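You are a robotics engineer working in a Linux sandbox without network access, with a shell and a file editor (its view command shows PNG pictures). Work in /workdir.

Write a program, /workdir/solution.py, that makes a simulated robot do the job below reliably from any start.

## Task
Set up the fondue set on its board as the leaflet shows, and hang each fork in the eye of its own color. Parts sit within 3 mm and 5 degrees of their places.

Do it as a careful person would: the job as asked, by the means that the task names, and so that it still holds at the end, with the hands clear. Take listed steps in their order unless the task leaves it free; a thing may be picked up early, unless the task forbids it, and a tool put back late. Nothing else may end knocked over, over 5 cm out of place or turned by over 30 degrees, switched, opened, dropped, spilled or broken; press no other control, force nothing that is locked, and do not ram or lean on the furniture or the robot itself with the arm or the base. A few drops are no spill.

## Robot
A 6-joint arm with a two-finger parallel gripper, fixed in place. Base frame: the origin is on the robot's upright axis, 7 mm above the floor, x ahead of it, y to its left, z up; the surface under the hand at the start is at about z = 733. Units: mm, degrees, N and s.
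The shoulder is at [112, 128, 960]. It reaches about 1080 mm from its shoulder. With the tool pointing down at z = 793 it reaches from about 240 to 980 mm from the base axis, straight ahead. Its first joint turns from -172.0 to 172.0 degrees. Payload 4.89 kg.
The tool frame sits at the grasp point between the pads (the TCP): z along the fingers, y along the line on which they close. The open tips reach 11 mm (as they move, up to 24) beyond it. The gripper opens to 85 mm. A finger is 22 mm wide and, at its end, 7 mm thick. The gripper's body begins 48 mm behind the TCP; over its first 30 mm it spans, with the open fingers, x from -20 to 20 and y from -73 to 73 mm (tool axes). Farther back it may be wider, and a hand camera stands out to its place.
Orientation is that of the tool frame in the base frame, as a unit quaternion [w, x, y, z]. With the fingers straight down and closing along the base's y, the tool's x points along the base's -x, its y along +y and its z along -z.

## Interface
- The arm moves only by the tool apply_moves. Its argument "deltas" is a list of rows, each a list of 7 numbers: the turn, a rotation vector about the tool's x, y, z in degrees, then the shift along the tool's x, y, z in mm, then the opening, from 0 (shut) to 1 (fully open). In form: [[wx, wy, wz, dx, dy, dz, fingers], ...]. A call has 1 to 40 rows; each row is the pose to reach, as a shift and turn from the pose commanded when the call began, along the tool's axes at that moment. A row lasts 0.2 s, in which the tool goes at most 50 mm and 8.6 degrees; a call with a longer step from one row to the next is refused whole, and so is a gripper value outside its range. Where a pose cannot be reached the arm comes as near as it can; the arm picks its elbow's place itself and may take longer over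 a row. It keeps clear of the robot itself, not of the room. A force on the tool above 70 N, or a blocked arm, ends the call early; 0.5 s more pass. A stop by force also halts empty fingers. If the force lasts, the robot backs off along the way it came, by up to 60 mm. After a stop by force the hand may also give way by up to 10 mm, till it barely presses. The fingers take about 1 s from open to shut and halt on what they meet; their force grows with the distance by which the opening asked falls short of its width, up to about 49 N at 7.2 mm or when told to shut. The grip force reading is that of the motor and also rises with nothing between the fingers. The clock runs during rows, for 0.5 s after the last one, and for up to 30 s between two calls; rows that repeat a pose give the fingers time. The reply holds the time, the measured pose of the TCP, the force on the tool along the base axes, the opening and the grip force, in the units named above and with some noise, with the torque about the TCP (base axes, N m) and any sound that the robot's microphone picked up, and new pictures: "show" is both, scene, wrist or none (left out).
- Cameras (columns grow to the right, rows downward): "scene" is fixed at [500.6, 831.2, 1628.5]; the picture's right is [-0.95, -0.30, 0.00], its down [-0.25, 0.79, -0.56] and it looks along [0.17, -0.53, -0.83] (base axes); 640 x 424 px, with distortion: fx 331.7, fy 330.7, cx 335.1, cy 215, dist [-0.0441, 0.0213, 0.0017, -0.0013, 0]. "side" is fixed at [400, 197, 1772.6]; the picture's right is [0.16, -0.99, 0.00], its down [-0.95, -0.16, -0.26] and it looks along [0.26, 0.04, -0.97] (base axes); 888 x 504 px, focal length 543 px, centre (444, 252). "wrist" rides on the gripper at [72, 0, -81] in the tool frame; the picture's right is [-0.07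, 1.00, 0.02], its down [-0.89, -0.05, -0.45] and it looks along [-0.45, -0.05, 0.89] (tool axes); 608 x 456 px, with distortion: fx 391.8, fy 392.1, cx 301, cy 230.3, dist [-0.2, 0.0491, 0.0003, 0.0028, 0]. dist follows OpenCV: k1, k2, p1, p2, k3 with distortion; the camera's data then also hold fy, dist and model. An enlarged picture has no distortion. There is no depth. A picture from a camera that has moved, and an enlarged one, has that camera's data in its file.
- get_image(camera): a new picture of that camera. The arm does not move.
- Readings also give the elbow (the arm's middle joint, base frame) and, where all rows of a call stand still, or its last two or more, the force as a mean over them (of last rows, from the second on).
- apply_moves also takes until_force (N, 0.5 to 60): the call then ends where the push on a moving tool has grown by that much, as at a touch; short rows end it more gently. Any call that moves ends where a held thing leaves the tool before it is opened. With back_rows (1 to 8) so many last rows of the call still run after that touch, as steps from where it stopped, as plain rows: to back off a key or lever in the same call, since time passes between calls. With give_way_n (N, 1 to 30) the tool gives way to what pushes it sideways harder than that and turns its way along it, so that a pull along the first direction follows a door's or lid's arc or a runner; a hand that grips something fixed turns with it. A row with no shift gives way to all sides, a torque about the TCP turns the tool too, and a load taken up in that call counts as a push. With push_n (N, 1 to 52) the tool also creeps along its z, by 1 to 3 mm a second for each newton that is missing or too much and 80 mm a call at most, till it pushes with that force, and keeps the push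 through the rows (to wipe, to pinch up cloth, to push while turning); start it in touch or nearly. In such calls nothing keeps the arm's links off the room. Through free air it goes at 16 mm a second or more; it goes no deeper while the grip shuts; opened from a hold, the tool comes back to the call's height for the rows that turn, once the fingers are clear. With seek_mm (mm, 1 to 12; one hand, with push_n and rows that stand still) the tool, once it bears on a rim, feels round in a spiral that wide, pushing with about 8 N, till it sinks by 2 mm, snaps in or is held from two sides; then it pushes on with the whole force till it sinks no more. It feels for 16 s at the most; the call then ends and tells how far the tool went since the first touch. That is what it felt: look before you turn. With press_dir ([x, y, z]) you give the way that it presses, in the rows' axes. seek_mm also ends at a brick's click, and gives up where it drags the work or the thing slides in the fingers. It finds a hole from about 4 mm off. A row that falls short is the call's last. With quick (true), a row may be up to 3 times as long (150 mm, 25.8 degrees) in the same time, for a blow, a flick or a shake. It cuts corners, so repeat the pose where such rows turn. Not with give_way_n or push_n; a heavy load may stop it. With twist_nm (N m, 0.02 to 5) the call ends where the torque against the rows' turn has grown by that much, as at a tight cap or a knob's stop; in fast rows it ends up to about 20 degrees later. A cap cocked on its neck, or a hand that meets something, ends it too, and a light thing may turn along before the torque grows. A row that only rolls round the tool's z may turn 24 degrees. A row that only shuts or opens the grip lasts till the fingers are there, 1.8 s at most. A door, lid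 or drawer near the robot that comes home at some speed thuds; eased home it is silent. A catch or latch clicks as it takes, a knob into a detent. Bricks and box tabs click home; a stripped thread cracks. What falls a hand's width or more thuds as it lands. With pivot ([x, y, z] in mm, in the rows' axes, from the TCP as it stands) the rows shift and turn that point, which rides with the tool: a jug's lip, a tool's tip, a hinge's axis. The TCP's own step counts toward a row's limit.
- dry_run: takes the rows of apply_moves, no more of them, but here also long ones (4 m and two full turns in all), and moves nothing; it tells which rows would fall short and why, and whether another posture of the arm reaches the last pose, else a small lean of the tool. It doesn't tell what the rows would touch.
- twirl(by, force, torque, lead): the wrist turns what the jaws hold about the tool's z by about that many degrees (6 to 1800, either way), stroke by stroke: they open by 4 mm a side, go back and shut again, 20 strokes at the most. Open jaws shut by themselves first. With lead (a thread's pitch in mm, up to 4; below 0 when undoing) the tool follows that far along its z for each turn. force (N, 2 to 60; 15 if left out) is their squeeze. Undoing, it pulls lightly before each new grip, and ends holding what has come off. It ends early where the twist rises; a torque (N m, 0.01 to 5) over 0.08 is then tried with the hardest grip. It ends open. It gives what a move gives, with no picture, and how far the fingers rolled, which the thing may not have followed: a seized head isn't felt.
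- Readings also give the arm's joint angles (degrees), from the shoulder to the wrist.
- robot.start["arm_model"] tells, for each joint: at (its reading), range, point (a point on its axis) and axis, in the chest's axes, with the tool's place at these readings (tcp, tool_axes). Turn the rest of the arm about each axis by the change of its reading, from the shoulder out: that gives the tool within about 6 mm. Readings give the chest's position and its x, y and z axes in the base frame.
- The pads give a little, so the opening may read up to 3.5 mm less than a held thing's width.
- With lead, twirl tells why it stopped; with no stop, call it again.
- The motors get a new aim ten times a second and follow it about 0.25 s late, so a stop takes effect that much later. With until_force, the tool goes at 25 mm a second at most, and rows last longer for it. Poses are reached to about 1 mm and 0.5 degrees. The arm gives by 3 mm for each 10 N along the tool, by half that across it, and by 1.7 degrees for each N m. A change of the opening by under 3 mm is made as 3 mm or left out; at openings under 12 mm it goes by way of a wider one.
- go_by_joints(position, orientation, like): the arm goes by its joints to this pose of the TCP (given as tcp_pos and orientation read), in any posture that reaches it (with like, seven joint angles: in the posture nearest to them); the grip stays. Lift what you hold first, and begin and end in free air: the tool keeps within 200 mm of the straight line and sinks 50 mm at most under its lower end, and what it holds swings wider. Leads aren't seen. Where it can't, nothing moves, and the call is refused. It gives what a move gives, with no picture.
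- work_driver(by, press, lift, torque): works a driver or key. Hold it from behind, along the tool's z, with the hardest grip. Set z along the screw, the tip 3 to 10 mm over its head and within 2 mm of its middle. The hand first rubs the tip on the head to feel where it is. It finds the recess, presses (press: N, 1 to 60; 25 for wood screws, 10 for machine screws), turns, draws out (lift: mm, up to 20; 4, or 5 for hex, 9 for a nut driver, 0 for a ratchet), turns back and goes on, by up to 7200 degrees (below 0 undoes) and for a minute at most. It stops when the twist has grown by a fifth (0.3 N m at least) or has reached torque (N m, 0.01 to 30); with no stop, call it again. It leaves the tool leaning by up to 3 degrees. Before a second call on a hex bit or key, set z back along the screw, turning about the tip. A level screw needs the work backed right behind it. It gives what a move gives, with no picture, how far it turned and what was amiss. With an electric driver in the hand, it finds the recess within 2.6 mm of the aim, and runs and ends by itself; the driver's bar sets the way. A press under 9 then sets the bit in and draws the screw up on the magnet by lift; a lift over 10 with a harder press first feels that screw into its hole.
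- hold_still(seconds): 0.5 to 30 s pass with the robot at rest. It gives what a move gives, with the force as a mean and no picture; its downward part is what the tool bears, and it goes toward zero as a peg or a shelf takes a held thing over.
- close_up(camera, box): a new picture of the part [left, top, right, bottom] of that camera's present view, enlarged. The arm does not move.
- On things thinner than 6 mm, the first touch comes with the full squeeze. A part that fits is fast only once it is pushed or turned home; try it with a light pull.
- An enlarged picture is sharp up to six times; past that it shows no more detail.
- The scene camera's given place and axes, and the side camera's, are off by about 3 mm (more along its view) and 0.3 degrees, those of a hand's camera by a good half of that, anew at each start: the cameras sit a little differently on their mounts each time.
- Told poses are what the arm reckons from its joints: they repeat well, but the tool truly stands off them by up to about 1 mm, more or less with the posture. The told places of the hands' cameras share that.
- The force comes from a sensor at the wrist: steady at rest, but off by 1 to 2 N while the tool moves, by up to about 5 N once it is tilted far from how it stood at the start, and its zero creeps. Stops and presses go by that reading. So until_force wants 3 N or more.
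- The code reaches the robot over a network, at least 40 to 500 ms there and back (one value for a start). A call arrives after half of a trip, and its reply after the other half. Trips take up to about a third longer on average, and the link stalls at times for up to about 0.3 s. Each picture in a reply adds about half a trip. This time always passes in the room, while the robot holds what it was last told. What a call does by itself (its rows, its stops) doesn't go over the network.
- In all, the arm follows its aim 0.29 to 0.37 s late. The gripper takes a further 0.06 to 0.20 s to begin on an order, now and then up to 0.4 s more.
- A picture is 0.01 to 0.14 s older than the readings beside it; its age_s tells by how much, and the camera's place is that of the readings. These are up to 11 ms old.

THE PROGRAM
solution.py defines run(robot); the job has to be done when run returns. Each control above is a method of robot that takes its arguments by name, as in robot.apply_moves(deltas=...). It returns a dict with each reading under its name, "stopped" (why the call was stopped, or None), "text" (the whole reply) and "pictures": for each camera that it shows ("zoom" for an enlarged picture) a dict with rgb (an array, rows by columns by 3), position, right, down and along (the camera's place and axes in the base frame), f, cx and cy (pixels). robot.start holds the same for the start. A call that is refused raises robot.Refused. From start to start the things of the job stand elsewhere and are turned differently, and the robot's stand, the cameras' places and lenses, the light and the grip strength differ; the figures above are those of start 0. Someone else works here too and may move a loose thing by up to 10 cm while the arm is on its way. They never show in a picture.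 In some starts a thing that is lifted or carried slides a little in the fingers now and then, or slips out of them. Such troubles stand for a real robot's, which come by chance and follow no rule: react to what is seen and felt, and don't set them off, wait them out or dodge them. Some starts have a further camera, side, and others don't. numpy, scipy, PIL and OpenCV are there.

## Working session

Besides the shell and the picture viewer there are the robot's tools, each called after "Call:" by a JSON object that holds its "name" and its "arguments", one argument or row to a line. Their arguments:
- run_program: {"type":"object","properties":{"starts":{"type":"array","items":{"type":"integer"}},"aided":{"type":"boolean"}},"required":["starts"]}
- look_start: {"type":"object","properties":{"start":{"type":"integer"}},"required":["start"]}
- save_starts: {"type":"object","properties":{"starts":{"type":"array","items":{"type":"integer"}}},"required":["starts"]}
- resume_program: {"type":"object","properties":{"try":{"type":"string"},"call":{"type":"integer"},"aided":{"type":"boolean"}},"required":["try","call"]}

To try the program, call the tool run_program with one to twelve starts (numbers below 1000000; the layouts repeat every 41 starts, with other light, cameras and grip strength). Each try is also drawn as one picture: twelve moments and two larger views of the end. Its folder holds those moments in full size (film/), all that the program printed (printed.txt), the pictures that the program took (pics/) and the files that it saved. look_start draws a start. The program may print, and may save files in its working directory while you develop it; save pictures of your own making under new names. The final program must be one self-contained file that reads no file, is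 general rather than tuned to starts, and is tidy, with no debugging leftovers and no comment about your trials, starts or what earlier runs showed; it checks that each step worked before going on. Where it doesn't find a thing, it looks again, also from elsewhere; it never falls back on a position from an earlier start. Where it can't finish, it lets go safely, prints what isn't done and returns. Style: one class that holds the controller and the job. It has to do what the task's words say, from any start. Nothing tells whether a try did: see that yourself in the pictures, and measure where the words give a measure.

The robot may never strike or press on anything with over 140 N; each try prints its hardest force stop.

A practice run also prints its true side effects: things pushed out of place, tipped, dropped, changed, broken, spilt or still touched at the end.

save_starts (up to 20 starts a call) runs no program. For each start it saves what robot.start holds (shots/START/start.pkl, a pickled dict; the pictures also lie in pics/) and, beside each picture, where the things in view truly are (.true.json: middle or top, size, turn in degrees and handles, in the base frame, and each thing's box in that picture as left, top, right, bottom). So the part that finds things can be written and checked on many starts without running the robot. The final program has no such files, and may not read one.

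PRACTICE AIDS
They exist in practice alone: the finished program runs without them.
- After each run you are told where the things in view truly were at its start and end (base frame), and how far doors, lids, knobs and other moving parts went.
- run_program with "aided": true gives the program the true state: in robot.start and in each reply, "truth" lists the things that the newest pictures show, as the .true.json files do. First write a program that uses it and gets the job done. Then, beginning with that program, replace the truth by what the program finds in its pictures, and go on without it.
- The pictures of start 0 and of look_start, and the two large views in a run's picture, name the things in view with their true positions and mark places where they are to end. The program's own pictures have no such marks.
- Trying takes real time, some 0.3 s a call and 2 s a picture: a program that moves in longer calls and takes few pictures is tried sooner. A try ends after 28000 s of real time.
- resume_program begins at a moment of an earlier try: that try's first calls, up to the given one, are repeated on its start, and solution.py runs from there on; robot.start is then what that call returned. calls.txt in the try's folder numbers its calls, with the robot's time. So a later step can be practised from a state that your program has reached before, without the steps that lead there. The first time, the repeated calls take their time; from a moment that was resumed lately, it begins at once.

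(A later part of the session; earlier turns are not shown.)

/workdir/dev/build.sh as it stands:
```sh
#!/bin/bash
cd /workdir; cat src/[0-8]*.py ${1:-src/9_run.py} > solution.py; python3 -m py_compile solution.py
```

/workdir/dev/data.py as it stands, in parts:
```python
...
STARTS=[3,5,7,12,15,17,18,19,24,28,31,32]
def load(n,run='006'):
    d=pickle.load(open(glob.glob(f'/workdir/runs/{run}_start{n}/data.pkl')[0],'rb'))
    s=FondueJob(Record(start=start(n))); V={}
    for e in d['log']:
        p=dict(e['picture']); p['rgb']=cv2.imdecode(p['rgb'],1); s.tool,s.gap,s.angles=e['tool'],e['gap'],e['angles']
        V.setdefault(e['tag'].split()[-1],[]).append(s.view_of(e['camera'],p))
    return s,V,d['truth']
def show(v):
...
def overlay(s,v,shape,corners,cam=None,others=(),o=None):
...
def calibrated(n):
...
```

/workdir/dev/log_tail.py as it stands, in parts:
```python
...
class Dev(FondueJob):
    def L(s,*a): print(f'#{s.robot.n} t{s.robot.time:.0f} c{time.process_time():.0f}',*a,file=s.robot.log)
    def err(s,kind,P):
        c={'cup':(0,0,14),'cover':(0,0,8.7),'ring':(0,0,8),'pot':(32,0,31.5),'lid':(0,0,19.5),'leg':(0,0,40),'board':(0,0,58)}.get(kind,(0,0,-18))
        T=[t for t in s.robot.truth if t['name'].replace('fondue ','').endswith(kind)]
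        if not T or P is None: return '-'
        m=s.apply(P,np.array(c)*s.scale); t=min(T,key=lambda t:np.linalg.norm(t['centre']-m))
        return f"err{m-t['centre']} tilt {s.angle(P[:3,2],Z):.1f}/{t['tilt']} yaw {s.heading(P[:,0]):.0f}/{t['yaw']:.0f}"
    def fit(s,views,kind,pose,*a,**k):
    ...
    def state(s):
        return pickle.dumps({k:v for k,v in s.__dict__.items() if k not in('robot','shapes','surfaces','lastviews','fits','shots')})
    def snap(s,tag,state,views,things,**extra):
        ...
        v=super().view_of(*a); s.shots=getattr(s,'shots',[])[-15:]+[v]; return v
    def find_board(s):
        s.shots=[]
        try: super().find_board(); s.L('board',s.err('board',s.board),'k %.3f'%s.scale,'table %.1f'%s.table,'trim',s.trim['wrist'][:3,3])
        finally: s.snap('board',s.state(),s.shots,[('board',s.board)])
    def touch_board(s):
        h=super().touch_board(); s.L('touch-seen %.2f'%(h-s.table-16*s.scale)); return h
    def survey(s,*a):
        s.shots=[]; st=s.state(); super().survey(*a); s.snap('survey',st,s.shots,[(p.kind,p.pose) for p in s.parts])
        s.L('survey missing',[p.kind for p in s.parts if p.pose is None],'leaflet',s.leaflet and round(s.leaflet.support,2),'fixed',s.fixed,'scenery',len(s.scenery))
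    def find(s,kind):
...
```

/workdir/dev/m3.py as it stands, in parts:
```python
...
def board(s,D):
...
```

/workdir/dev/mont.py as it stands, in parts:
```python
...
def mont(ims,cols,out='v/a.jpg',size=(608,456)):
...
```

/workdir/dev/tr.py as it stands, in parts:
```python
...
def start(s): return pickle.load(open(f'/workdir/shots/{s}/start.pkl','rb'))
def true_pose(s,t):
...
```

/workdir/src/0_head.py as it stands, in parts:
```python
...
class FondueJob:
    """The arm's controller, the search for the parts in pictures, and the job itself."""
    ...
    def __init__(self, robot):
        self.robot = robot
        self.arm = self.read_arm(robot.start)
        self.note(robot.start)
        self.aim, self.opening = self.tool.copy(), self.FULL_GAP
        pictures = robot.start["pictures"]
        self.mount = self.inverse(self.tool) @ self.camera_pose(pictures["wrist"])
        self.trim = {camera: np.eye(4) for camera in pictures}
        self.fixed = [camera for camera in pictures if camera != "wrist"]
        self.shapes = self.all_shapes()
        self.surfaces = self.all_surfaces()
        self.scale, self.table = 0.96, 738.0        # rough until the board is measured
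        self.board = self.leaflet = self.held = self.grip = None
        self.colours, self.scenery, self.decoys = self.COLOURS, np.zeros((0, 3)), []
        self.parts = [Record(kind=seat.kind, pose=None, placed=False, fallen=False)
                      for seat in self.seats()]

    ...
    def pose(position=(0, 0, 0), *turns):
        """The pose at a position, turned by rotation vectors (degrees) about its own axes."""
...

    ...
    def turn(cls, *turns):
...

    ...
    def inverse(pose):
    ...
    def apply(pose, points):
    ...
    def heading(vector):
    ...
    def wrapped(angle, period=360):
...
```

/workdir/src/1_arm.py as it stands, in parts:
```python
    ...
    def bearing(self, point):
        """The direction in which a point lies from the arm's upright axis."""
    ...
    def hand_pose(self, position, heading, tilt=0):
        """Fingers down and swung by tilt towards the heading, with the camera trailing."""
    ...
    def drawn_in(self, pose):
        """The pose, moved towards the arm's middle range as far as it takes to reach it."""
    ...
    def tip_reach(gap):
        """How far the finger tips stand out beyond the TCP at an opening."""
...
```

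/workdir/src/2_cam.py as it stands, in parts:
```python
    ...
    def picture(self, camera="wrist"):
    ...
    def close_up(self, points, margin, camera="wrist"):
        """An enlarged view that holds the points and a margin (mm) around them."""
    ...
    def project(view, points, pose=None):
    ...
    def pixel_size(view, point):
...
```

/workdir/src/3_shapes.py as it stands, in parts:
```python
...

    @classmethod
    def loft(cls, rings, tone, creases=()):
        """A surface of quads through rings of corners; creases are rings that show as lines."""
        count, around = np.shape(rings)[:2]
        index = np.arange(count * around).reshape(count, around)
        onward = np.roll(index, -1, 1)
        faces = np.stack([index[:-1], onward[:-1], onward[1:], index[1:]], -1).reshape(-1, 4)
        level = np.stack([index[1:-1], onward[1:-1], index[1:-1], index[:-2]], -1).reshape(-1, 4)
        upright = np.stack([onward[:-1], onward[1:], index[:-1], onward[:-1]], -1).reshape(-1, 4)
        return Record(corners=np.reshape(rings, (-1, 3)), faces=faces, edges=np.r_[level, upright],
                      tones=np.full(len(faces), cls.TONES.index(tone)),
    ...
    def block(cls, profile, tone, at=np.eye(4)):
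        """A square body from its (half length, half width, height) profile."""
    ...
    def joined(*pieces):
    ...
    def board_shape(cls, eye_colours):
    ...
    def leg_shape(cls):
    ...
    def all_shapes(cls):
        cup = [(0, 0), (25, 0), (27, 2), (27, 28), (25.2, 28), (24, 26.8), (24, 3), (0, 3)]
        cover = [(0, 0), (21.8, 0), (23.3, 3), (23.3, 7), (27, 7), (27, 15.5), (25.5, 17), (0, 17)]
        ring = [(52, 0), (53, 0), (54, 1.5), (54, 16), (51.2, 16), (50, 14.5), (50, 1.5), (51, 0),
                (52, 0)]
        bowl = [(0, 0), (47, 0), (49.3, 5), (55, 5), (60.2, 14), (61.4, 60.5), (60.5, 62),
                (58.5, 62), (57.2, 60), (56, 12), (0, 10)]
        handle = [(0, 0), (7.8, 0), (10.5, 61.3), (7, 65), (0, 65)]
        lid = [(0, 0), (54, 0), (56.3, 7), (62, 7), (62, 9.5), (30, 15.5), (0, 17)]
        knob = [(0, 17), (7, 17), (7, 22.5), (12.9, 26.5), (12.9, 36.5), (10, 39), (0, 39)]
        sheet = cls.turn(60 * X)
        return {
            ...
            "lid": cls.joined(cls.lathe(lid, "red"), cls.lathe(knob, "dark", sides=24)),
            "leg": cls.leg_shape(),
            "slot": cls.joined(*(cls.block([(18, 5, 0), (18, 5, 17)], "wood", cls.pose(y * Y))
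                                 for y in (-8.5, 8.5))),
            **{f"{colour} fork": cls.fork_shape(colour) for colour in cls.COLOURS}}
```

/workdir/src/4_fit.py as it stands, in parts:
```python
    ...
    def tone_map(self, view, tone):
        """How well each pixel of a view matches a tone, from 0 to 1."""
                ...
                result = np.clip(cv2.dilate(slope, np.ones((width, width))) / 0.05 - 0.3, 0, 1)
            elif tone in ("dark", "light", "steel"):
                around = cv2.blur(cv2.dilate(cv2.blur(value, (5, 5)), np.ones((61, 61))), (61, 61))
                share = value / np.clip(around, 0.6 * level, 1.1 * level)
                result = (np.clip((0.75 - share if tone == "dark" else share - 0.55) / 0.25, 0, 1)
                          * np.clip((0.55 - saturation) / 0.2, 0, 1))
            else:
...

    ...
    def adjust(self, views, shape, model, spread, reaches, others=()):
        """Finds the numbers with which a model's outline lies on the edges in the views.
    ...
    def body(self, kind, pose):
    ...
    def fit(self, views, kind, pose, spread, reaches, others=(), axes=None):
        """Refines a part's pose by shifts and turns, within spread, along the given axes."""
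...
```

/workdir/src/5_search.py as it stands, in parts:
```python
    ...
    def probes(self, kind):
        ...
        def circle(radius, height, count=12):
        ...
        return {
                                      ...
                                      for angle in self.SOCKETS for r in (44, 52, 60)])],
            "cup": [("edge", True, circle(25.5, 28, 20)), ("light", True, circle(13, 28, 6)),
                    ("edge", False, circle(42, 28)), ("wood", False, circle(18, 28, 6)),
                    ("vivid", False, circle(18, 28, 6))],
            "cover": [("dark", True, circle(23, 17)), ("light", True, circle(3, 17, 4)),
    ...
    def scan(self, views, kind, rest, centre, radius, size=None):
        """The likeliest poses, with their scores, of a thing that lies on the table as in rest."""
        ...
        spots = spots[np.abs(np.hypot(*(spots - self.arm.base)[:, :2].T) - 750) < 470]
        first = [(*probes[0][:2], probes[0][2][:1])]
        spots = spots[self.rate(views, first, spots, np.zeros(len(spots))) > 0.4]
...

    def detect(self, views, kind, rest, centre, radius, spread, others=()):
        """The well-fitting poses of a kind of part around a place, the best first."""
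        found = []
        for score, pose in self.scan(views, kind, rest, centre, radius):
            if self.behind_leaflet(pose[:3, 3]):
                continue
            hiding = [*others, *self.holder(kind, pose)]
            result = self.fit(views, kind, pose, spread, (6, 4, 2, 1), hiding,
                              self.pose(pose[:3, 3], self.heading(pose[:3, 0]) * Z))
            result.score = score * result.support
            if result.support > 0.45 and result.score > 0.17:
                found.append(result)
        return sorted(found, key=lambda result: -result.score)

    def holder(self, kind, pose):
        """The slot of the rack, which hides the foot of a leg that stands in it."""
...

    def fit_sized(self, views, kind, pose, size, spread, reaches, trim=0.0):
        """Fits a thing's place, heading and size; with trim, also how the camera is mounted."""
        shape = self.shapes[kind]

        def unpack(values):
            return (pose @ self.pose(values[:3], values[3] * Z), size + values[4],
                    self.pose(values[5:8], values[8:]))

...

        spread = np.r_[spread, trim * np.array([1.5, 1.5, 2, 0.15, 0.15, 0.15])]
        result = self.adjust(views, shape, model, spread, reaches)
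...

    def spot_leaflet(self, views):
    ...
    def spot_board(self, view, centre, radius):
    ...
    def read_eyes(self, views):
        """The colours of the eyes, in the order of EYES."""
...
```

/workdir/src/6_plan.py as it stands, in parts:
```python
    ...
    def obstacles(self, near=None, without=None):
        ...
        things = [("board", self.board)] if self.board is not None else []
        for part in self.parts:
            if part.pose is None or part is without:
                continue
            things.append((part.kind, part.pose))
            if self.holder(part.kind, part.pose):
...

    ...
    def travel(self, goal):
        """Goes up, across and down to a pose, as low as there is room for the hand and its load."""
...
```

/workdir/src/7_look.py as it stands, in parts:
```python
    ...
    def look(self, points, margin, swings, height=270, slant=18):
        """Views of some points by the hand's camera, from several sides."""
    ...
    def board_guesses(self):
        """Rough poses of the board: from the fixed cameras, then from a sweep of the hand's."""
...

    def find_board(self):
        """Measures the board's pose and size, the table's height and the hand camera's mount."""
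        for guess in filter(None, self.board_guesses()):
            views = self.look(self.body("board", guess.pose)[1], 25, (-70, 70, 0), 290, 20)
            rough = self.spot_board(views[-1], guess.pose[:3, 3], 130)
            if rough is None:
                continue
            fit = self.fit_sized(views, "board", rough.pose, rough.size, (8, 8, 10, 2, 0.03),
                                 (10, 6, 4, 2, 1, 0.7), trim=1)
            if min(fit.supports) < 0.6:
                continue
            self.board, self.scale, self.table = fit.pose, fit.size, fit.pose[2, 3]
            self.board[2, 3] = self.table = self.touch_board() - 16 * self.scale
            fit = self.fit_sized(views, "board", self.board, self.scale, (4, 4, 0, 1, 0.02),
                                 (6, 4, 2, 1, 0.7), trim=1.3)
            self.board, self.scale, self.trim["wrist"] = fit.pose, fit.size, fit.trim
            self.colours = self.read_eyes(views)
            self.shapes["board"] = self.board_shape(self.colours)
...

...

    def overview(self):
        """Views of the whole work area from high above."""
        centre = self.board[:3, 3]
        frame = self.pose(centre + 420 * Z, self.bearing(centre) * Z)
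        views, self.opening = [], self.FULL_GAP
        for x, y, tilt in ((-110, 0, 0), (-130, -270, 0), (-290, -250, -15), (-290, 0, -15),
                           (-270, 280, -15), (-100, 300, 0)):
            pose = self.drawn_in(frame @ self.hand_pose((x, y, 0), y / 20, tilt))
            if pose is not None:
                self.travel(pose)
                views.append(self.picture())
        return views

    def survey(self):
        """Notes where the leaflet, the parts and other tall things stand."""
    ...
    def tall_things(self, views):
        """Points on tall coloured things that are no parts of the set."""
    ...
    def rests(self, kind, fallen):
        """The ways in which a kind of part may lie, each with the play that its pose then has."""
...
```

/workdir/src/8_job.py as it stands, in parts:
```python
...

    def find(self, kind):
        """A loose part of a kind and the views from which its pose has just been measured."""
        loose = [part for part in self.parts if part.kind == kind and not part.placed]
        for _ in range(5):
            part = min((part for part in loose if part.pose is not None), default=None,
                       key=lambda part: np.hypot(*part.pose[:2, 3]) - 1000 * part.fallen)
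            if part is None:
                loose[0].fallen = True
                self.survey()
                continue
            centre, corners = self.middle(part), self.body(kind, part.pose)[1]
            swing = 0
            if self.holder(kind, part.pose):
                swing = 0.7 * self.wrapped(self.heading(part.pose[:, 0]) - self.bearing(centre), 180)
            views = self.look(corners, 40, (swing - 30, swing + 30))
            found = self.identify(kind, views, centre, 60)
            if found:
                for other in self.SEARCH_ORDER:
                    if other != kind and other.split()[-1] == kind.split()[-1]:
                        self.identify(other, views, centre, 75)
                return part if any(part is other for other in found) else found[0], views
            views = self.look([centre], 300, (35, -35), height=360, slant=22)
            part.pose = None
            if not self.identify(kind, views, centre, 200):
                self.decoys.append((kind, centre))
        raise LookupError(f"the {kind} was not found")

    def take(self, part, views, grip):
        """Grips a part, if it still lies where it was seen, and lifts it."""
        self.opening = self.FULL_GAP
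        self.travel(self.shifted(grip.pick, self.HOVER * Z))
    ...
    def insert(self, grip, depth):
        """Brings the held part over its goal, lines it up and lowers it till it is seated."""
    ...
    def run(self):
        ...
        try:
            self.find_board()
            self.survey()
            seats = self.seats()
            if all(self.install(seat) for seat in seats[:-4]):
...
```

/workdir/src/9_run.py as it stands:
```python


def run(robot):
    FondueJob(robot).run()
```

View /workdir/v/a.jpg

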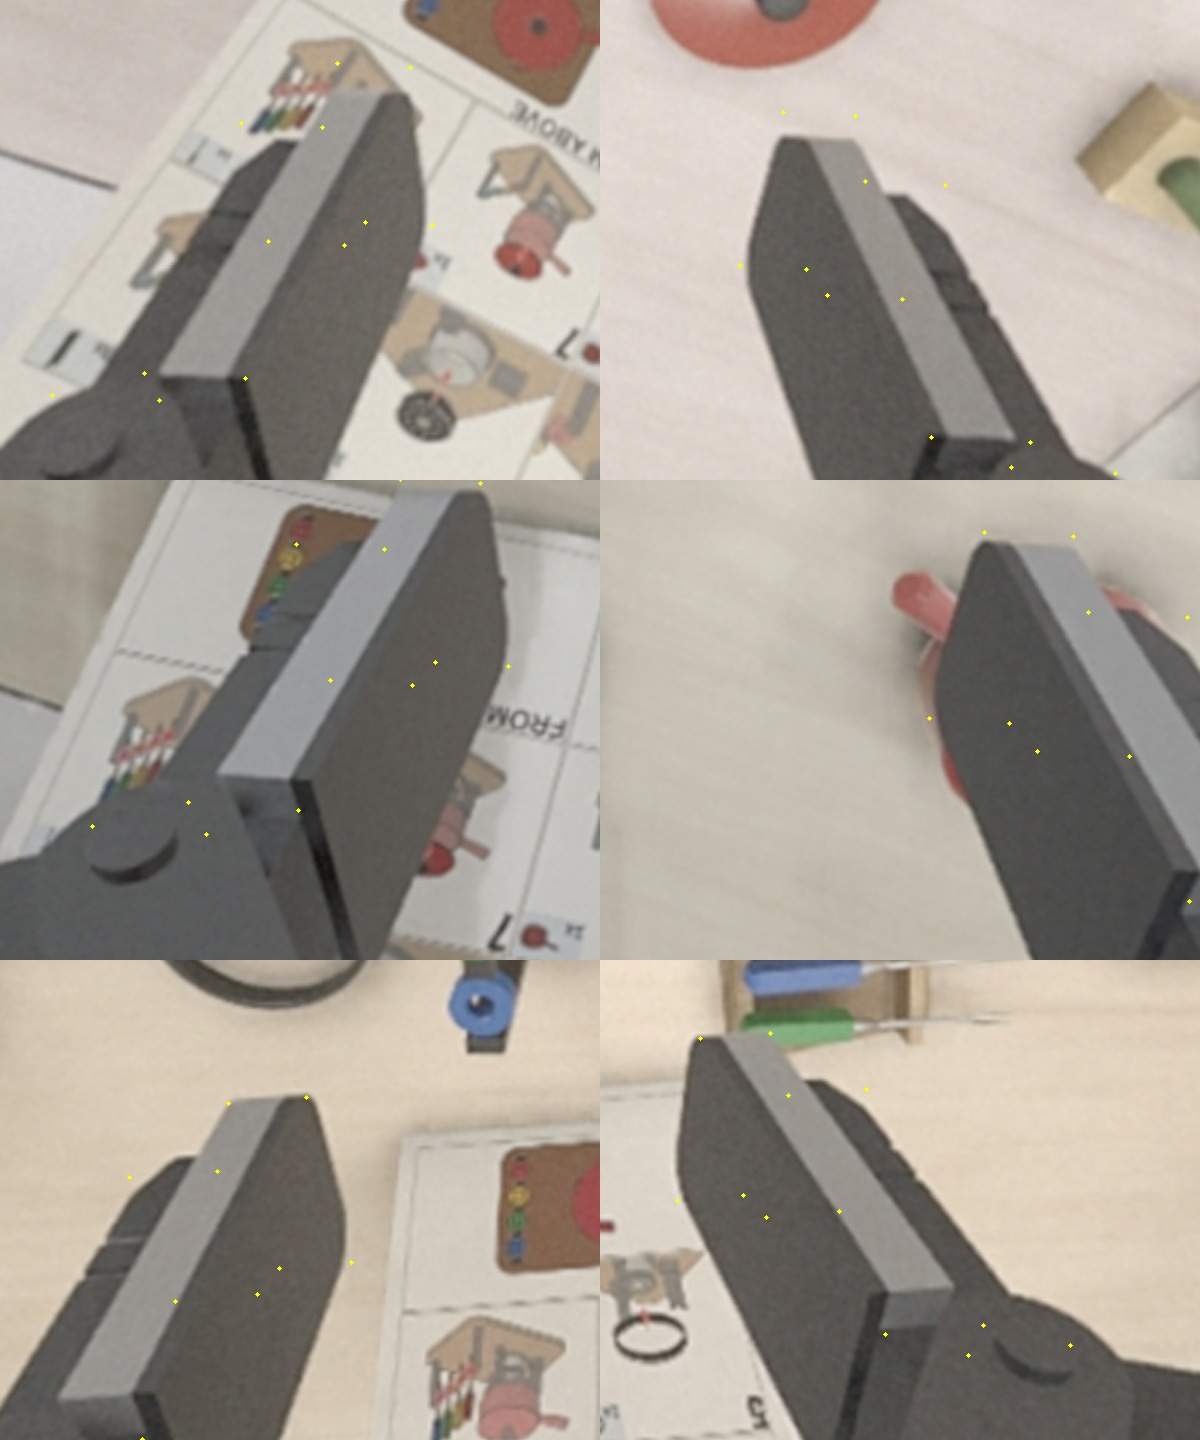

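```bash
cd /workdir && python3 - <<'E'
p='/workdir/src/3_shapes.py'; t=open(p).read()
t=t.replace('''    @classmethod
    def all_shapes(cls):''','''    @classmethod
    def pads_shape(cls):
        """The rubber faces of the open fingers, in the tool's frame."""
        profile = [(half, 0.65, cls.tip_reach(cls.FULL_GAP) - back)
                   for half, back in ((11, 37.5), (11, 20), (11, 2.5), (10.3, 0.7), (8.5, 0))]
        return cls.joined(*(cls.block(profile, "dark", cls.pose(side * (cls.FULL_GAP / 2 + 0.65) * Y))
                            for side in (1, -1)))

    @classmethod
    def all_shapes(cls):''').replace('''            "leg": cls.leg_shape(),
''','''            "leg": cls.leg_shape(),
            "pads": cls.pads_shape(),
''')
open(p,'w').write(t)
E
dev/build.sh dev/off_tail.py; cat > dev/t3.py <<'E'
from data import *
R=[];ims=[]
for n in STARTS:
    s,V,T=load(n); b=[t for t in T if 'board' in t['name']][0]
    r=s.spot_board(V['board'][0],b['centre'],60); r=s.fit_sized(V['board'][:3],'board',r.pose,r.size,(8,8,8,2,.03),(10,6,4,2,1,.7),1)
    a=s.mount[:3,:3]@r.trim[:3,3]; o=[]
    zs=np.mean([t['centre'][2]-t['size'][2]/2 for t in T if t['name'].split()[-1] in('board','cup','cover','ring','pot','lid','rack','rest')])
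    for v in V['survey']:
        v.usable[:]=1; v.usable[:8]=v.usable[-8:]=0;v.usable[:,:8]=v.usable[:,-8:]=0; sh=s.shapes['pads']; C=s.apply(v.tool,sh.corners); rot=r.trim.copy(); rot[:3,3]=0
        f=s.adjust([v],sh,lambda x:(C,[v.told@s.pose(x)@rot]),(3,3,4),(8,6,4,2,1,.7)); o.append(np.r_[s.mount[:3,:3]@f.values,f.support])
    if n in(3,15): ims.append(overlay(s,v,sh,C,v.told@s.pose(f.values)@rot)[228:])
    o=np.array(o); m=np.median(o,0); print(n,'board trim',a,'true z trim %.1f'%(a[2]+zs-r.pose[2,3]),'pads',m,'spread',np.ptp(o,axis=0),'gap',s.gap,np.degrees(cv2.Rodrigues(rot[:3,:3])[0].T[0])); R.append(m[:3]-[a[0],a[1],a[2]+zs-r.pose[2,3]])
print(np.mean(R,0),np.std(R,0)); mont(ims,1,size=(1216,456))
E
python3 dev/t3.py
```

```text
3 board trim [ 2.02 -0.01  0.64] true z trim -1.5 pads [1.9  0.07 1.11 0.95] spread [0.   0.03 0.04 0.01] gap 85.0 [-0.16  0.05  0.05]
5 board trim [-1.27 -0.88 -0.11] true z trim 5.9 pads [-3.21 -0.91 -1.5   0.94] spread [0.02 0.03 0.01 0.02] gap 85.3 [ 0.01 -0.05  0.  ]
7 board trim [ 0.64 -0.62 -0.07] true z trim 1.7 pads [-0.97 -0.68  0.23  0.94] spread [0.01 0.01 0.05 0.01] gap 85.1 [-0.11  0.1   0.06]
12 board trim [-0.13 -0.52  0.08] true z trim -2.7 pads [ 0.2  -0.54 -0.07  0.94] spread [0.02 0.01 0.01 0.04] gap 85.2 [ 0.04 -0.03 -0.01]
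15 board trim [ 1.29 -0.07 -0.04] true z trim 3.7 pads [ 0.5  -0.07 -1.39  0.96] spread [0.01 0.02 0.02 0.02] gap 85.1 [ 0.08  0.02 -0.  ]
17 board trim [ 1.4  -1.74  0.3 ] true z trim 1.5 pads [ 0.05 -2.24 -0.58  0.94] spread [0.02 0.02 0.02 0.04] gap 85.3 [-0.09 -0.11  0.08]
18 board trim [-0.52 -1.23 -0.01] true z trim 7.1 pads [-2.12 -1.15 -1.96  0.95] spread [0.01 0.03 0.02 0.01] gap 85.3 [-0.2  -0.06 -0.03]
19 board trim [-1.28  1.53  0.08] true z trim 3.8 pads [-3.11  1.66 -0.48  0.96] spread [0.01 0.01 0.03 0.03] gap 85.1 [-0.01  0.09  0.01]
24 board trim [-1.33 -2.16 -0.41] true z trim 1.6 pads [-3.68 -1.89  2.39  0.97] spread [0.01 0.04 0.   0.  ] gap 85.1 [-0.11 -0.02  0.01]
28 board trim [ 0.15 -1.42 -0.21] true z trim -4.0 pads [ 1.   -1.27 -2.65  0.95] spread [0.   0.02 0.03 0.01] gap 85.1 [-0.07  0.01  0.04]
31 board trim [-0.89  0.13 -0.04] true z trim 2.2 pads [-1.14 -0.06 -4.27  0.95] spread [0.01 0.03 0.02 0.  ] gap 85.2 [0.03 0.02 0.02]
32 board trim [-0.38 -2.79  0.21] true z trim 5.3 pads [-2.66 -2.55  0.06  0.96] spread [0.02 0.   0.02 0.05] gap 85.2 [-0.13  0.07  0.08]
[-1.08  0.01 -2.81] [1.02 0.2  3.85]
```

View /workdir/v/a.jpg

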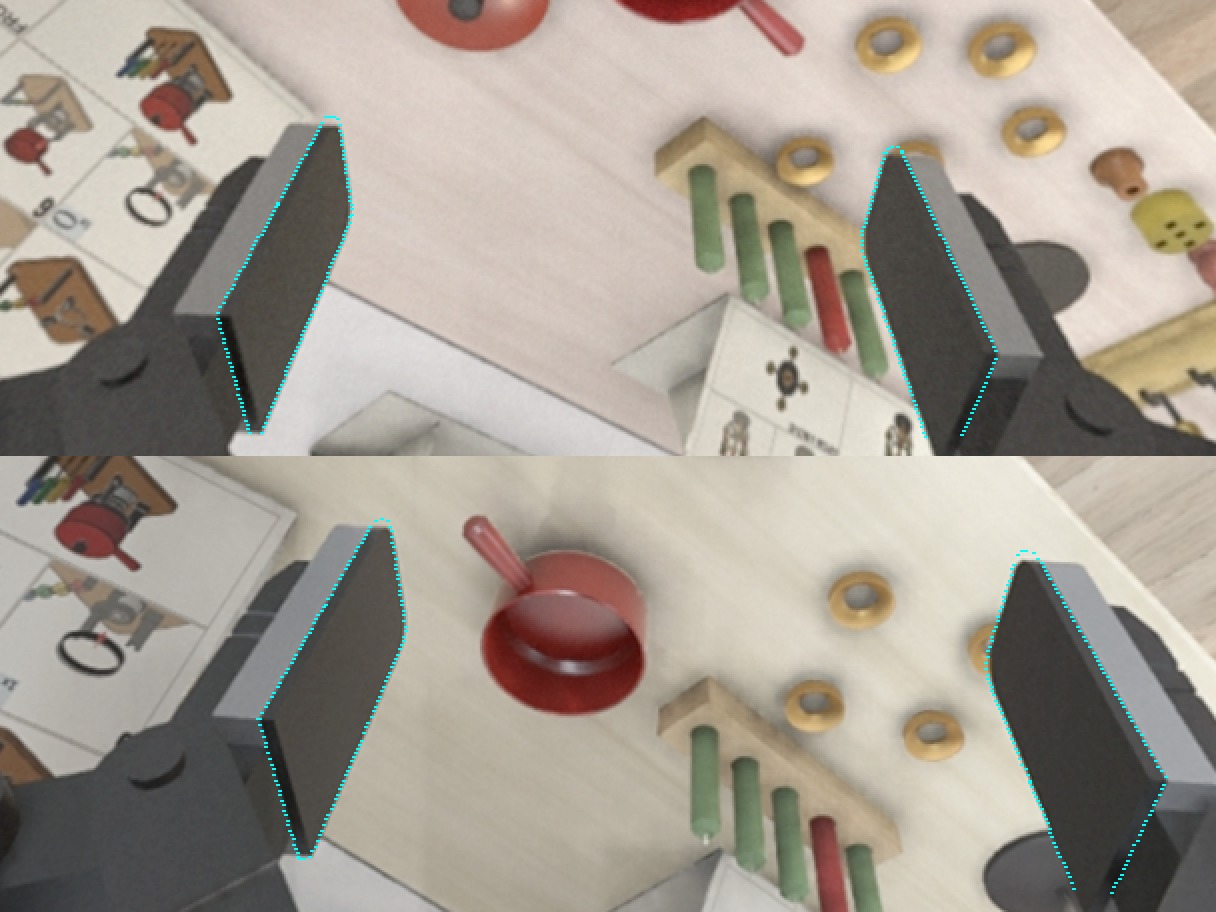

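```bash
cd /workdir && python3 - <<'E'
p='/workdir/src/5_search.py'; t=open(p).read()
t=t.replace('''reaches, trim=0.0):
        """Fits a thing's place, heading and size; with trim, also how the camera is mounted."""''','''reaches, trim=(0, 0, 0)):
        """Fits a thing's place, heading and size; with trim, the camera's place, aim and focus."""''')
t=t.replace("self.pose(values[5:8], values[8:]))","self.pose(values[5:8], values[8:11]) @ np.diag((1, 1, 1 + values[11], 1)))")
t=t.replace("trim * np.array([1.5, 1.5, 2, 0.15, 0.15, 0.15])]","np.repeat(trim, (3, 3, 1))]")
open(p,'w').write(t)
E
dev/build.sh dev/off_tail.py; cat > dev/t3.py <<'E'
from data import *
R=[];ims=[];Q=[]
for n in STARTS:
    s,V,T=load(n); b=[t for t in T if 'board' in t['name']][0]
    r=s.spot_board(V['board'][0],b['centre'],60); r=s.fit_sized(V['board'][:3]+V['survey'],'board',r.pose,r.size,(8,8,8,2,.03),(10,6,4,2,1,.7),(2,.3,.02))
    a=s.mount[:3,:3]@r.trim[:3,3]; o=[]
    zs=np.mean([t['centre'][2]-t['size'][2]/2 for t in T if t['name'].split()[-1] in('board','cup','cover','ring','pot','lid','rack','rest')]); a[2]-=zs-r.pose[2,3]
    v=V['survey'][0]
    v.usable[:]=1; v.usable[:8]=v.usable[-8:]=0;v.usable[:,:8]=v.usable[:,-8:]=0; sh=s.shapes['pads']; v.pose=v.told@r.trim
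    f=s.fit_sized([v],'pads',v.tool,1,np.zeros(5),(8,6,4,2,1,.7),(4,0,0)); m=s.mount[:3,:3]@(r.trim@f.trim)[:3,3]
    cam=v.pose@f.trim; tip=s.tip_reach(85)
    def model(x):
        c=sh.corners.copy(); c[:,0]*=1+x[3]/11; c[:,2]+=x[4]*(c[:,2]>0); return s.apply(v.tool,c+x[:3]),[cam]
    g=s.adjust([v],sh,model,(2,2,2,1,2),(3,2,2,1,.7))
    print(n,'f %.4f'%np.linalg.norm(r.trim[:3,2]),np.array(r.supports),'true',a,'pads-true',m-a,'%.2f'%f.support,g.values,'%.2f'%g.support); R.append(np.r_[m-a,m-a-g.values[:3],g.values[3:]])
print(np.mean(R,0),np.std(R,0))
E
python3 dev/t3.py
```

```text
3 f 1.0014 [0.87 0.93 0.9  0.9  0.85 0.9 ] true [ 2.54 -0.03  1.33] pads-true [-0.67  0.24 -0.08] 0.96 [-0.02 -0.    0.02  0.04 -0.15] 0.96
5 f 1.0015 [0.86 0.9  0.94 0.9  0.83 0.87] true [-2.35 -0.83 -1.79] pads-true [-0.83 -0.05  0.49] 0.95 [-0.04  0.01  0.03  0.07 -0.11] 0.96
7 f 0.9997 [0.89 0.92 0.93 0.95 0.87 0.9 ] true [-0.03 -0.54  0.51] pads-true [-0.93 -0.06 -0.29] 0.95 [-0.09 -0.   -0.02  0.11  0.03] 0.95
12 f 1.0005 [0.9  0.89 0.87 0.81 0.9  0.89] true [ 0.76 -0.77  0.05] pads-true [-0.58  0.17 -0.06] 0.93 [ 0.    0.    0.03 -0.01 -0.22] 0.93
15 f 1.0055 [0.88 0.86 0.92 0.86 0.86 0.9 ] true [0.39 0.14 0.28] pads-true [-0.01 -0.21 -1.06] 0.95 [-0.02 -0.    0.03  0.05 -0.13] 0.96
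17 f 0.9995 [0.85 0.91 0.88 0.89 0.84 0.94] true [ 1.78 -2.01 -1.61] pads-true [-1.7  -0.48  1.09] 0.94 [-0.05  0.01 -0.03  0.09  0.11] 0.94
18 f 0.9999 [0.92 0.95 0.93 0.86 0.88 0.97] true [-1.8  -1.7  -2.58] pads-true [-0.29  0.27  0.65] 0.96 [-0.04  0.    0.01  0.08 -0.04] 0.96
19 f 1.0029 [0.92 0.93 0.96 0.92 0.91 0.94] true [-2.43  0.86  0.48] pads-true [-0.69  0.36 -0.7 ] 0.96 [-0.03 -0.    0.03  0.07 -0.14] 0.96
24 f 1.0007 [0.87 0.93 0.91 0.87 0.87 0.86] true [-2.16 -2.42  2.59] pads-true [-1.36  0.51  0.06] 0.96 [-0.05 -0.01 -0.    0.11 -0.  ] 0.96
28 f 1.0023 [0.89 0.92 0.92 0.88 0.87 0.91] true [ 1.8  -1.94 -2.08] pads-true [-0.91  0.37 -0.37] 0.94 [-0.04 -0.01  0.03  0.06 -0.09] 0.95
31 f 0.9999 [0.87 0.93 0.91 0.88 0.87 0.89] true [-0.19 -0.07 -3.92] pads-true [-0.91 -0.03 -0.32] 0.95 [-0.11  0.   -0.05  0.14  0.11] 0.95
32 f 1.0010 [0.88 0.93 0.93 0.82 0.86 0.9 ] true [-1.88 -3.35  0.27] pads-true [-0.79  0.55 -0.08] 0.97 [-0.03  0.    0.    0.06 -0.02] 0.96
[-0.81  0.14 -0.06 -0.76  0.14 -0.06  0.07 -0.05] [0.42 0.29 0.56 0.41 0.3  0.57 0.04 0.1 ]
```

```bash
cd /workdir && python3 - <<'E'
p='/workdir/src/5_search.py'; t=open(p).read()
t=t.replace('''trim=(0, 0, 0)):
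        """Fits a thing's place, heading and size; with trim, the camera's place, aim and focus."""''','''trim=(0, 0)):
        """Fits a thing's place, heading and size; with trim, also the camera's place and aim."""''')
t=t.replace("self.pose(values[5:8], values[8:11]) @ np.diag((1, 1, 1 + values[11], 1)))","self.pose(values[5:8], values[8:]))")
t=t.replace("np.repeat(trim, (3, 3, 1))]","np.repeat(trim, 3)]")
open(p,'w').write(t)
E
dev/build.sh dev/off_tail.py; cat > dev/t3.py <<'E'
from data import *
from tr import true_pose
R=[];P=[]
for n in STARTS:
    s,V,T=load(n); b=[t for t in T if 'board' in t['name']][0]
    r=s.spot_board(V['board'][0],b['centre'],60); r=s.fit_sized(V['board'][:3]+V['survey'],'board',r.pose,r.size,(8,8,8,2,.03),(10,6,4,2,1,.7),(2,.3))
    a=s.mount[:3,:3]@r.trim[:3,3]; o=[]
    zs=np.mean([t['centre'][2]-t['size'][2]/2 for t in T if t['name'].split()[-1] in('board','cup','cover','ring','pot','lid','rack','rest')]); a[2]-=zs-r.pose[2,3]
    v=V['survey'][0]
    v.usable[:]=1; v.usable[:8]=v.usable[-8:]=0;v.usable[:,:8]=v.usable[:,-8:]=0; sh=s.shapes['pads']; v.pose=v.told@r.trim
    f=s.fit_sized([v],'pads',v.tool,1,np.zeros(5),(8,6,4,2,1,.7),(4,0)); m=s.mount[:3,:3]@(r.trim@f.trim)[:3,3]
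    s.scale=r.size; e=[s.turn(-s.bearing(r.pose[:3,3])*Z)[:2,:2]@(r.pose[:2,3]-b['centre'][:2])]
    for t in T:
        kind,Q=true_pose(s,t)
        if kind in s.ROUND:
            Q[2,3]=r.pose[2,3]; w=V[kind][0]; w.pose=w.told@r.trim; g=s.fit([w],kind,Q,(3,3,0,0,0,0),(4,2,1))
            if g.support>.5: e.append(s.turn(-s.bearing(Q[:3,3])*Z)[:2,:2]@g.values[:2])
    print(n,'pads-true',m-a,'k',round(r.size*250-b['size'][0],1),'rot',np.degrees(cv2.Rodrigues(r.trim[:3,:3])[0].T[0]),'radial/side err',np.array(e).ravel()); R.append(m-a); P+=e
print(np.mean(R,0),np.std(R,0),np.mean(P,0),np.std(P,0))
E
python3 dev/t3.py
```

```text
3 pads-true [-0.78  0.23  0.3 ] k -0.4 rot [-0.16  0.04  0.18] radial/side err [-0.66 -0.38  0.43 -0.58  0.4  -0.7  -0.14  0.01 -0.11 -0.11]
5 pads-true [-0.95 -0.06  0.91] k 0.5 rot [-0.04 -0.06 -0.01] radial/side err [-0.47 -0.76  0.51 -0.36  0.45 -0.36  0.02 -0.19  0.45  0.29]
7 pads-true [-0.9  -0.07 -0.39] k -0.3 rot [-0.13  0.08  0.12] radial/side err [ 0.08 -0.03 -0.18  0.02 -0.22  0.19 -0.42  0.33 -0.05  0.38]
12 pads-true [-0.63  0.16  0.1 ] k 0.2 rot [0.03 0.01 0.01] radial/side err [-0.66  0.1   0.08  0.69 -0.46  0.22 -0.72  0.16 -0.7   0.48]
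15 pads-true [-0.44 -0.27  0.36] k -0.0 rot [ 0.01 -0.04 -0.08] radial/side err [ 1.21  0.83  0.36  0.52  0.94  1.2  -0.32  1.49  0.75  0.13]
17 pads-true [-1.66 -0.47  0.94] k -0.6 rot [-0.14 -0.05 -0.09] radial/side err [-1.27  1.18 -1.77 -0.03 -0.83  1.06 -0.4   0.83 -1.16  0.88]
18 pads-true [-0.29  0.26  0.63] k 0.4 rot [-0.21  0.04 -0.16] radial/side err [ 0.46  0.81  0.62  0.78  0.59  1.    0.17  1.18 -0.1   1.08]
19 pads-true [-0.92  0.38  0.2 ] k -0.5 rot [-0.01  0.23 -0.2 ] radial/side err [-1.35 -0.61 -0.69 -0.18 -0.86 -0.53 -1.02 -0.03 -0.25 -0.54]
24 pads-true [-1.41  0.52  0.25] k 0.2 rot [-0.24  0.03  0.06] radial/side err [ 0.49 -0.51  0.93 -0.31  1.23  0.11  0.79 -0.16  1.02  0.21]
28 pads-true [-1.11  0.34  0.34] k 0.4 rot [-0.05  0.09 -0.06] radial/side err [ 0.05 -1.56  0.01 -1.06  0.   -0.88 -0.28 -0.91 -0.25 -0.5 ]
31 pads-true [-0.9  -0.03 -0.34] k 0.2 rot [-0.01  0.06  0.02] radial/side err [ 0.28 -0.13  0.51 -0.27  0.16 -0.41  0.01  0.12  0.97 -0.24]
32 pads-true [-0.88  0.55  0.2 ] k -0.1 rot [-0.15  0.19  0.05] radial/side err [-0.73 -0.56 -0.37 -0.69 -0.48 -0.48 -0.36  0.4  -0.06 -0.37]
[-0.91  0.13  0.29] [0.36 0.3  0.39] [-0.06  0.04] [0.65 0.64]
```

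```bash
cd /workdir && cat >> dev/data.py <<'E'
def replay(f):
    import re
    f=sorted(glob.glob('/workdir/runs/'+f))[0] if not f.startswith('/') else f
    d=pickle.load(open(f,'rb')); global _S
    if '_S' not in globals(): _S=FondueJob(Record(start=start(0)))
    s=_S; s.__dict__.update(pickle.loads(d['state'])); s.shapes['board']=s.board_shape(s.colours)
    V=[Record(**dict(v,rgb=cv2.imdecode(v['rgb'],1),usable=cv2.imdecode(v['usable'],0))) for v in d['views']]
    return s,V,d
def crop(s,v,p,mm,img=None,size=120):
    c=s.project(v,p); h=mm/s.pixel_size(v,np.array(p,float)); k=size/2/h
    return cv2.warpAffine(show(v) if img is None else img,np.array([[k,0,size/2-k*c[0]],[0,k,size/2-k*c[1]]]),(size,size),flags=cv2.INTER_CUBIC)
grey=lambda m: cv2.cvtColor((np.clip(m,0,1)*255).astype(np.uint8),cv2.COLOR_GRAY2BGR)
E
sed -i 's/(10,6,4,2,1,.7),1)/(10,6,4,2,1,.7),(2,.3))/; s/r=s.fit_sized(V\[.board.\]\[:3\],/r=s.fit_sized(V["board"][:3]+V["survey"],/' dev/data.py
cat > dev/t3.py <<'E'
from data import *
ims=[]
for n in STARTS:
    s,V,T=calibrated(n); c=np.array([t for t in T if 'cup' in t['name']][0]['centre'])
    for v in V['survey'][1:]+V['cup']: ims.append(crop(s,v,c,70))
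    v=V['survey'][1]; ims+=[crop(s,v,c,70,grey(s.tone_map(v,'edge')))]
mont(ims,12,size=(120,120))
E
python3 dev/t3.py
```

```text
(no output)
```

View /workdir/v/a.jpg

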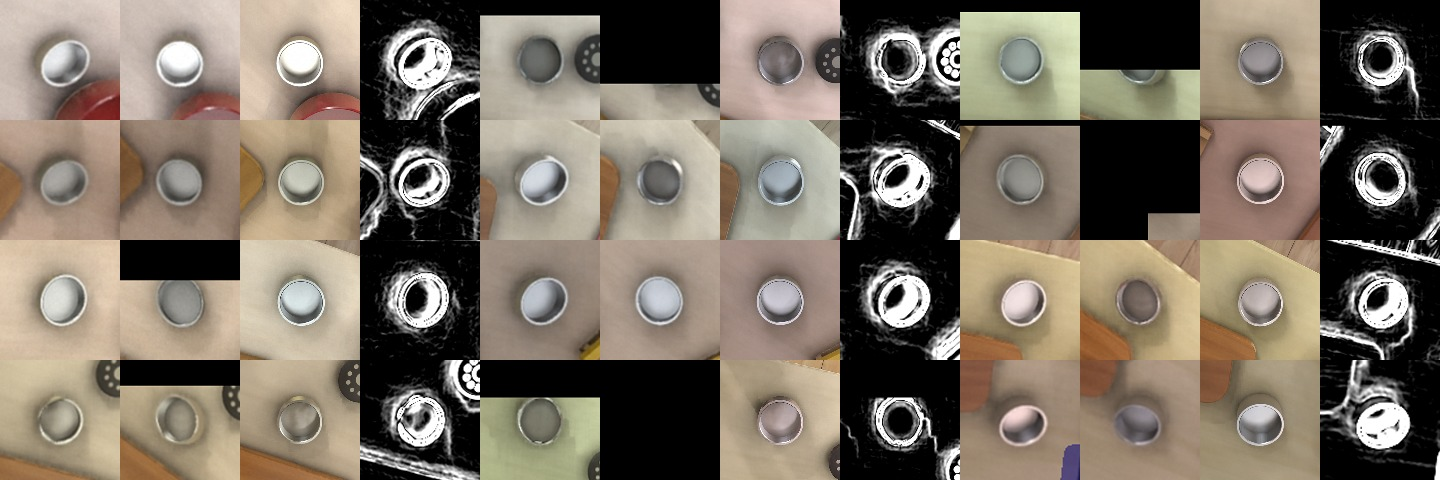

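```bash
cd /workdir && cat > dev/ed.py <<'E'
import re
def sub(f,a,b):
    p='/workdir/'+(f if '/' in f else __import__('glob').glob('src/'+f+'*')[0]); t=open(p).read(); assert t.count(a)==1,(t.count(a),a); open(p,'w').write(t.replace(a,b))
def method(name,text):
    """replace (or delete) a method wherever it is"""
    import glob
    for p in glob.glob('/workdir/src/*.py'):
        t=open(p).read(); m=re.search(r'(^    @\w+\n)?^    def %s\(.*?(?=^    (def |@|# ---|[A-Z_]+ = )|\Z)'%name,t,re.S|re.M)
        if m: open(p,'w').write(t[:m.start()]+(text.strip('\n')+'\n\n' if text else '')+t[m.end():]); return
    raise KeyError(name)
E
python3 - <<'E'
import sys; sys.path.insert(0,'dev')
from ed import *
method('pads_shape','''
    @classmethod
    def pads_shape(cls):
        """The rubber faces of the open fingers, in the tool's frame."""
        profile = [(half, 0.65, z) for half, z in ((11.2, -26.4), (11.2, -9), (11.2, 8.5),
                                                   (10.3, 10.6), (8.2, 11.45))]
        return cls.joined(*(cls.block(profile, "dark", cls.pose(y * Y)) for y in (43.65, -43.65)))
''')
sub('5','''("light", True, circle(13, 28, 6)),
                    ("edge", False, circle(42, 28)), ("wood", False, circle(18, 28, 6)),
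                    ("vivid", False, circle(18, 28, 6))],''','''("edge", False, circle(52, 16)),
                    ("black", False, circle(21, 22)), ("vivid", False, circle(18, 22))],''')
sub('4','''("dark", "light", "steel"):''','''("black", "dark", "light"):''')
sub('4','''                result = (np.clip((0.75 - share if tone == "dark" else share - 0.55) / 0.25, 0, 1)
                          * np.clip((0.55 - saturation) / 0.2, 0, 1))''','''                none, full = {"black": (0.55, 0.38), "dark": (0.75, 0.5), "light": (0.55, 0.8)}[tone]
                result = (np.clip((share - none) / (full - none), 0, 1)
                          * np.clip((0.55 - saturation) / 0.2, 0, 1))''')
method('detect','''
    def detect(self, views, kind, rest, centre, radius, spread, others=()):
        """Fits of a kind of part to the likely spots around a place, each with a score."""
        found = []
        for score, pose in self.scan(views, kind, rest, centre, radius):
            hiding = [*others, *self.holder(kind, pose)]
            result = self.fit(views, kind, pose, spread, (6, 4, 2, 1), hiding,
                              self.pose(pose[:3, 3], self.heading(pose[:3, 0]) * Z))
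            result.score = score * result.support
            found.append(result)
        return found
''')
method('behind_leaflet','''
    def off_limits(self, points):
        """Which points lie behind the leaflet, or so far before it that they are off the table."""
        if self.leaflet is None:
            return np.zeros(len(points), bool)
        x, y, _ = self.apply(self.inverse(self.leaflet.pose), points).T
        return (y > 0) & (np.abs(x) < 200 * self.leaflet.size + 0.3 * y) | (y < -520)
''')
sub('5','''        first = [(*probes''','''        if size is None:
            spots = spots[(np.hypot(*(spots - centre)[:, :2].T) < radius) & ~self.off_limits(spots)]
        first = [(*probes''')
method('touch_board','''
    def calibrate(self, views):
        """Measures the board and the table's height, and how the hand's camera is mounted."""
        def refit(trim):
            fit = self.fit_sized(views, "board", self.board, self.scale, (8, 8, 10, 2, 0.03),
                                 (8, 5, 3, 2, 1, 0.7), trim)
            self.board, self.scale, self.table = fit.pose, fit.size, fit.pose[2, 3]
            remount(fit.trim)

        def remount(change):
            self.trim["wrist"] = self.trim["wrist"] @ change
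            for view in views:
                view.pose = view.pose @ change

        refit((2, 0.2))
        bare = Record(**vars(views[-1]))
        bare.usable = np.ones_like(bare.usable)
        pads = self.fit_sized([bare], "pads", bare.tool, 1, np.zeros(5), (8, 6, 4, 2, 1), (4, 0))
        if pads.support > 0.7:                  # only the fingers tell the camera's height
            along = self.mount[2, :3]
            remount(self.pose(along * (along @ pads.trim[:3, 3])))
            refit((0.1, 0.1))
''')
method('find_board','''
    def find_board(self):
        """Finds the board and reads the colours of its eyes; returns the views of it."""
        for guess in filter(None, self.board_guesses()):
            views = self.look(self.body("board", guess.pose)[1], 25, (-70, 70, 0), 270, 20)
            rough = self.spot_board(views[-1], guess.pose[:3, 3], 130)
            if rough is None:
                continue
            fit = self.fit_sized(views, "board", rough.pose, rough.size, (8, 8, 10, 2, 0.03),
                                 (10, 6, 4, 2, 1, 0.7), (2, 0.2))
            if min(fit.supports) > 0.6:
                self.board, self.scale, self.table = fit.pose, fit.size, fit.pose[2, 3]
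                self.colours = self.read_eyes(views)
                self.shapes["board"] = self.board_shape(self.colours)
                return views
        raise LookupError("the board was not found")
''')
method('overview','''
    def overview(self):
        """Views of the whole work area from high above."""
        centre = self.board[:3, 3]
        frame = self.pose(centre + 380 * Z, self.bearing(centre) * Z)
        views, self.opening = [], self.FULL_GAP
        for x, y, tilt in ((50, -230, -5), (50, 20, -5), (50, 270, -5), (-190, 270, -12),
                           (-190, 20, -12), (-190, -230, -12)):
            pose = self.drawn_in(frame @ self.hand_pose((x, y, 0), y / 20, tilt))
            if pose is not None:
                self.travel(pose)
                views.append(self.picture())
        return views
''')
method('survey','''
    def survey(self, views):
        """Notes where the leaflet, the loose parts and other tall things stand."""
        self.overviews, wide = views, views + [self.picture(camera) for camera in self.fixed]
        self.leaflet = self.spot_leaflet(wide) or self.leaflet
        for part in self.parts:
            part.pose = part.pose if part.placed else None
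        for kind in self.SEARCH_ORDER:
            self.identify(kind, views, self.board[:3, 3], 620)
        self.scenery = self.tall_things(wide)
        if self.leaflet:
            self.scenery = np.r_[self.scenery, self.apply(
                self.leaflet.pose, self.surfaces["leaflet"] * self.leaflet.size)]

    def align_fixed_cameras(self):
        """Corrects the fixed cameras' poses on the board; those that see it badly are left out."""
        for camera in list(self.fixed):
            view = self.close_up(self.body("board", self.board)[1], 25, camera)
            fit = self.fit_sized([view], "board", self.board, self.scale, np.zeros(5),
                                 (18, 12, 8, 4, 2, 1), (4, 0.35))
            self.trim[camera] = fit.trim
            if fit.support < 0.6:
                self.fixed.remove(camera)
''')
method('identify','''
    def identify(self, kind, views, centre, radius, least=0.25):
        """Renews the poses of the loose parts of a kind around a place; returns those seen.

        At least so large a share of a part's outline has to show in the views.
        """
        def apart(part, point):
            return 15 if part.pose is None else np.linalg.norm((part.pose[:3, 3] - point)[:2])

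        loose = [part for part in self.parts
                 if part.kind == kind and not part.placed and apart(part, centre) < radius]
        if not loose:
            return []
        others, fallen = self.bodies(*loose), any(part.fallen for part in loose)
        fits = [fit for rest, play in self.rests(kind, fallen)
                for fit in self.detect(views, kind, rest, centre, radius, play, others)
                if fit.support > least and fit.score > 0.37 * least]
        seen = []
        for fit in sorted(fits, key=lambda fit: -fit.score):
            if loose and self.vacant(loose, fit.pose, fallen):
                loose.sort(key=lambda part: apart(part, fit.pose[:3, 3]))
                seen.append(loose.pop(0))
                seen[-1].pose = fit.pose
        return seen
''')
method('vacant','''
    def vacant(self, parts, pose, fallen):
        """Whether one of some like parts could be at a pose, given where the other things are."""
        kind, middle = parts[0].kind, self.middle(parts[0], pose)
        on_board = np.all(np.abs(self.apply(self.inverse(self.board), middle)[:2]) < (125, 90))
        decoy = any(name == kind and np.linalg.norm(middle - spot) < 10 for name, spot in self.decoys)
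        if decoy or on_board and not fallen:
            return False
        radius = {"pot": 60, "lid": 55, "ring": 58, "cup": 30, "cover": 30}
        return all(np.linalg.norm((middle - self.middle(other))[:2])
                   > max(radius.get(other.kind, 17), radius.get(kind, 17))
                   for other in self.known(*parts) if other.kind == kind or not fallen)
''')
method('bodies','''
    def known(self, *without):
        return [part for part in self.parts
                if part.pose is not None and not any(part is other for other in without)]

    def bodies(self, *without):
        """The shapes of the board and of the parts whose places are known."""
        return [self.body("board", self.board),
                *(self.body(part.kind, part.pose) for part in self.known(*without))]
''')
sub('6','''        for part in self.parts:
            if part.pose is None or part is without:
                continue
''','''        for part in self.known(without):
''')
method('find','''
    def find(self, kind):
        """A loose part of a kind and the views from which its pose has just been measured."""
        loose = [part for part in self.parts if part.kind == kind and not part.placed]
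        least = 0.58 if kind == "leg" else 0.45
        for _ in range(6):
            part = min((part for part in loose if part.pose is not None), default=None,
                       key=lambda part: np.hypot(*part.pose[:2, 3]) - 1000 * part.fallen)
            if part is None:
                if not self.identify(kind, self.overviews, self.board[:3, 3], 620):
                    loose[0].fallen, self.decoys = True, []
                    self.survey(self.overview())
                continue
            centre, corners = self.middle(part), self.body(kind, part.pose)[1]
            swing, margin, radius = 0, 40, 60
            if self.holder(kind, part.pose):
                swing = 0.7 * self.wrapped(self.heading(part.pose[:, 0]) - self.bearing(centre), 180)
                margin = radius = 90
            views = self.look(corners, margin, (swing - 30, swing + 30))
            seen = self.identify(kind, views, centre, radius, least)
            if seen:
                for other in self.SEARCH_ORDER:
                    if other != kind and other.split()[-1] == kind.split()[-1]:
                        self.identify(other, views, centre, 75, least)
                return part if any(part is other for other in seen) else seen[0], views
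            part.pose = None
            self.decoys.append((kind, centre))
            self.identify(kind, self.look([centre], 300, (35, -35), 360, 22), centre, 200, 0.4)
        raise LookupError(f"the {kind} was not found")
''')
sub('8','''            self.find_board()
            self.survey()
''','''            views, overviews = self.find_board(), self.overview()
            self.calibrate(views + overviews)
            self.align_fixed_cameras()
            self.survey(overviews)
''')
sub('0','''self.scenery, self.decoys = self.COLOURS, np.zeros((0, 3)), []
''','''self.scenery = self.COLOURS, np.zeros((0, 3))
        self.overviews, self.decoys = [], []        # decoys: spots where a part was sought in vain
''')
sub('dev/log_tail.py','''    def find_board(s):
        s.shots=[]
        try: super().find_board(); s.L(''','''    def calibrate(s,views):
        s.shots=views[:3]
        try: super().calibrate(views); s.L(''')
sub('dev/log_tail.py','''    def touch_board(s):
        h=super().touch_board(); s.L('touch-seen %.2f'%(h-s.table-16*s.scale)); return h
''','')
sub('dev/log_tail.py',"s.shots=[]; st=s.state(); super().survey(*a)","s.shots=list(a[0]); st=s.state(); super().survey(*a)")
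sub('dev/log_tail.py',"'fits','shots')","'fits','shots','overviews')")
sub('dev/log_tail.py',"'scenery',len(s.scenery))","'scenery',len(s.scenery),'WRONG',[p.kind for p in s.known() if s.robot.truth and s.err(p.kind,p.pose)!='-' and s.lasterr>8])")
sub('dev/log_tail.py','''        return f"err{''','''        s.lasterr=np.linalg.norm(m-t['centre'])
        return f"err{''')
E
dev/build.sh dev/log_tail.py
```

```text
(no output)
```

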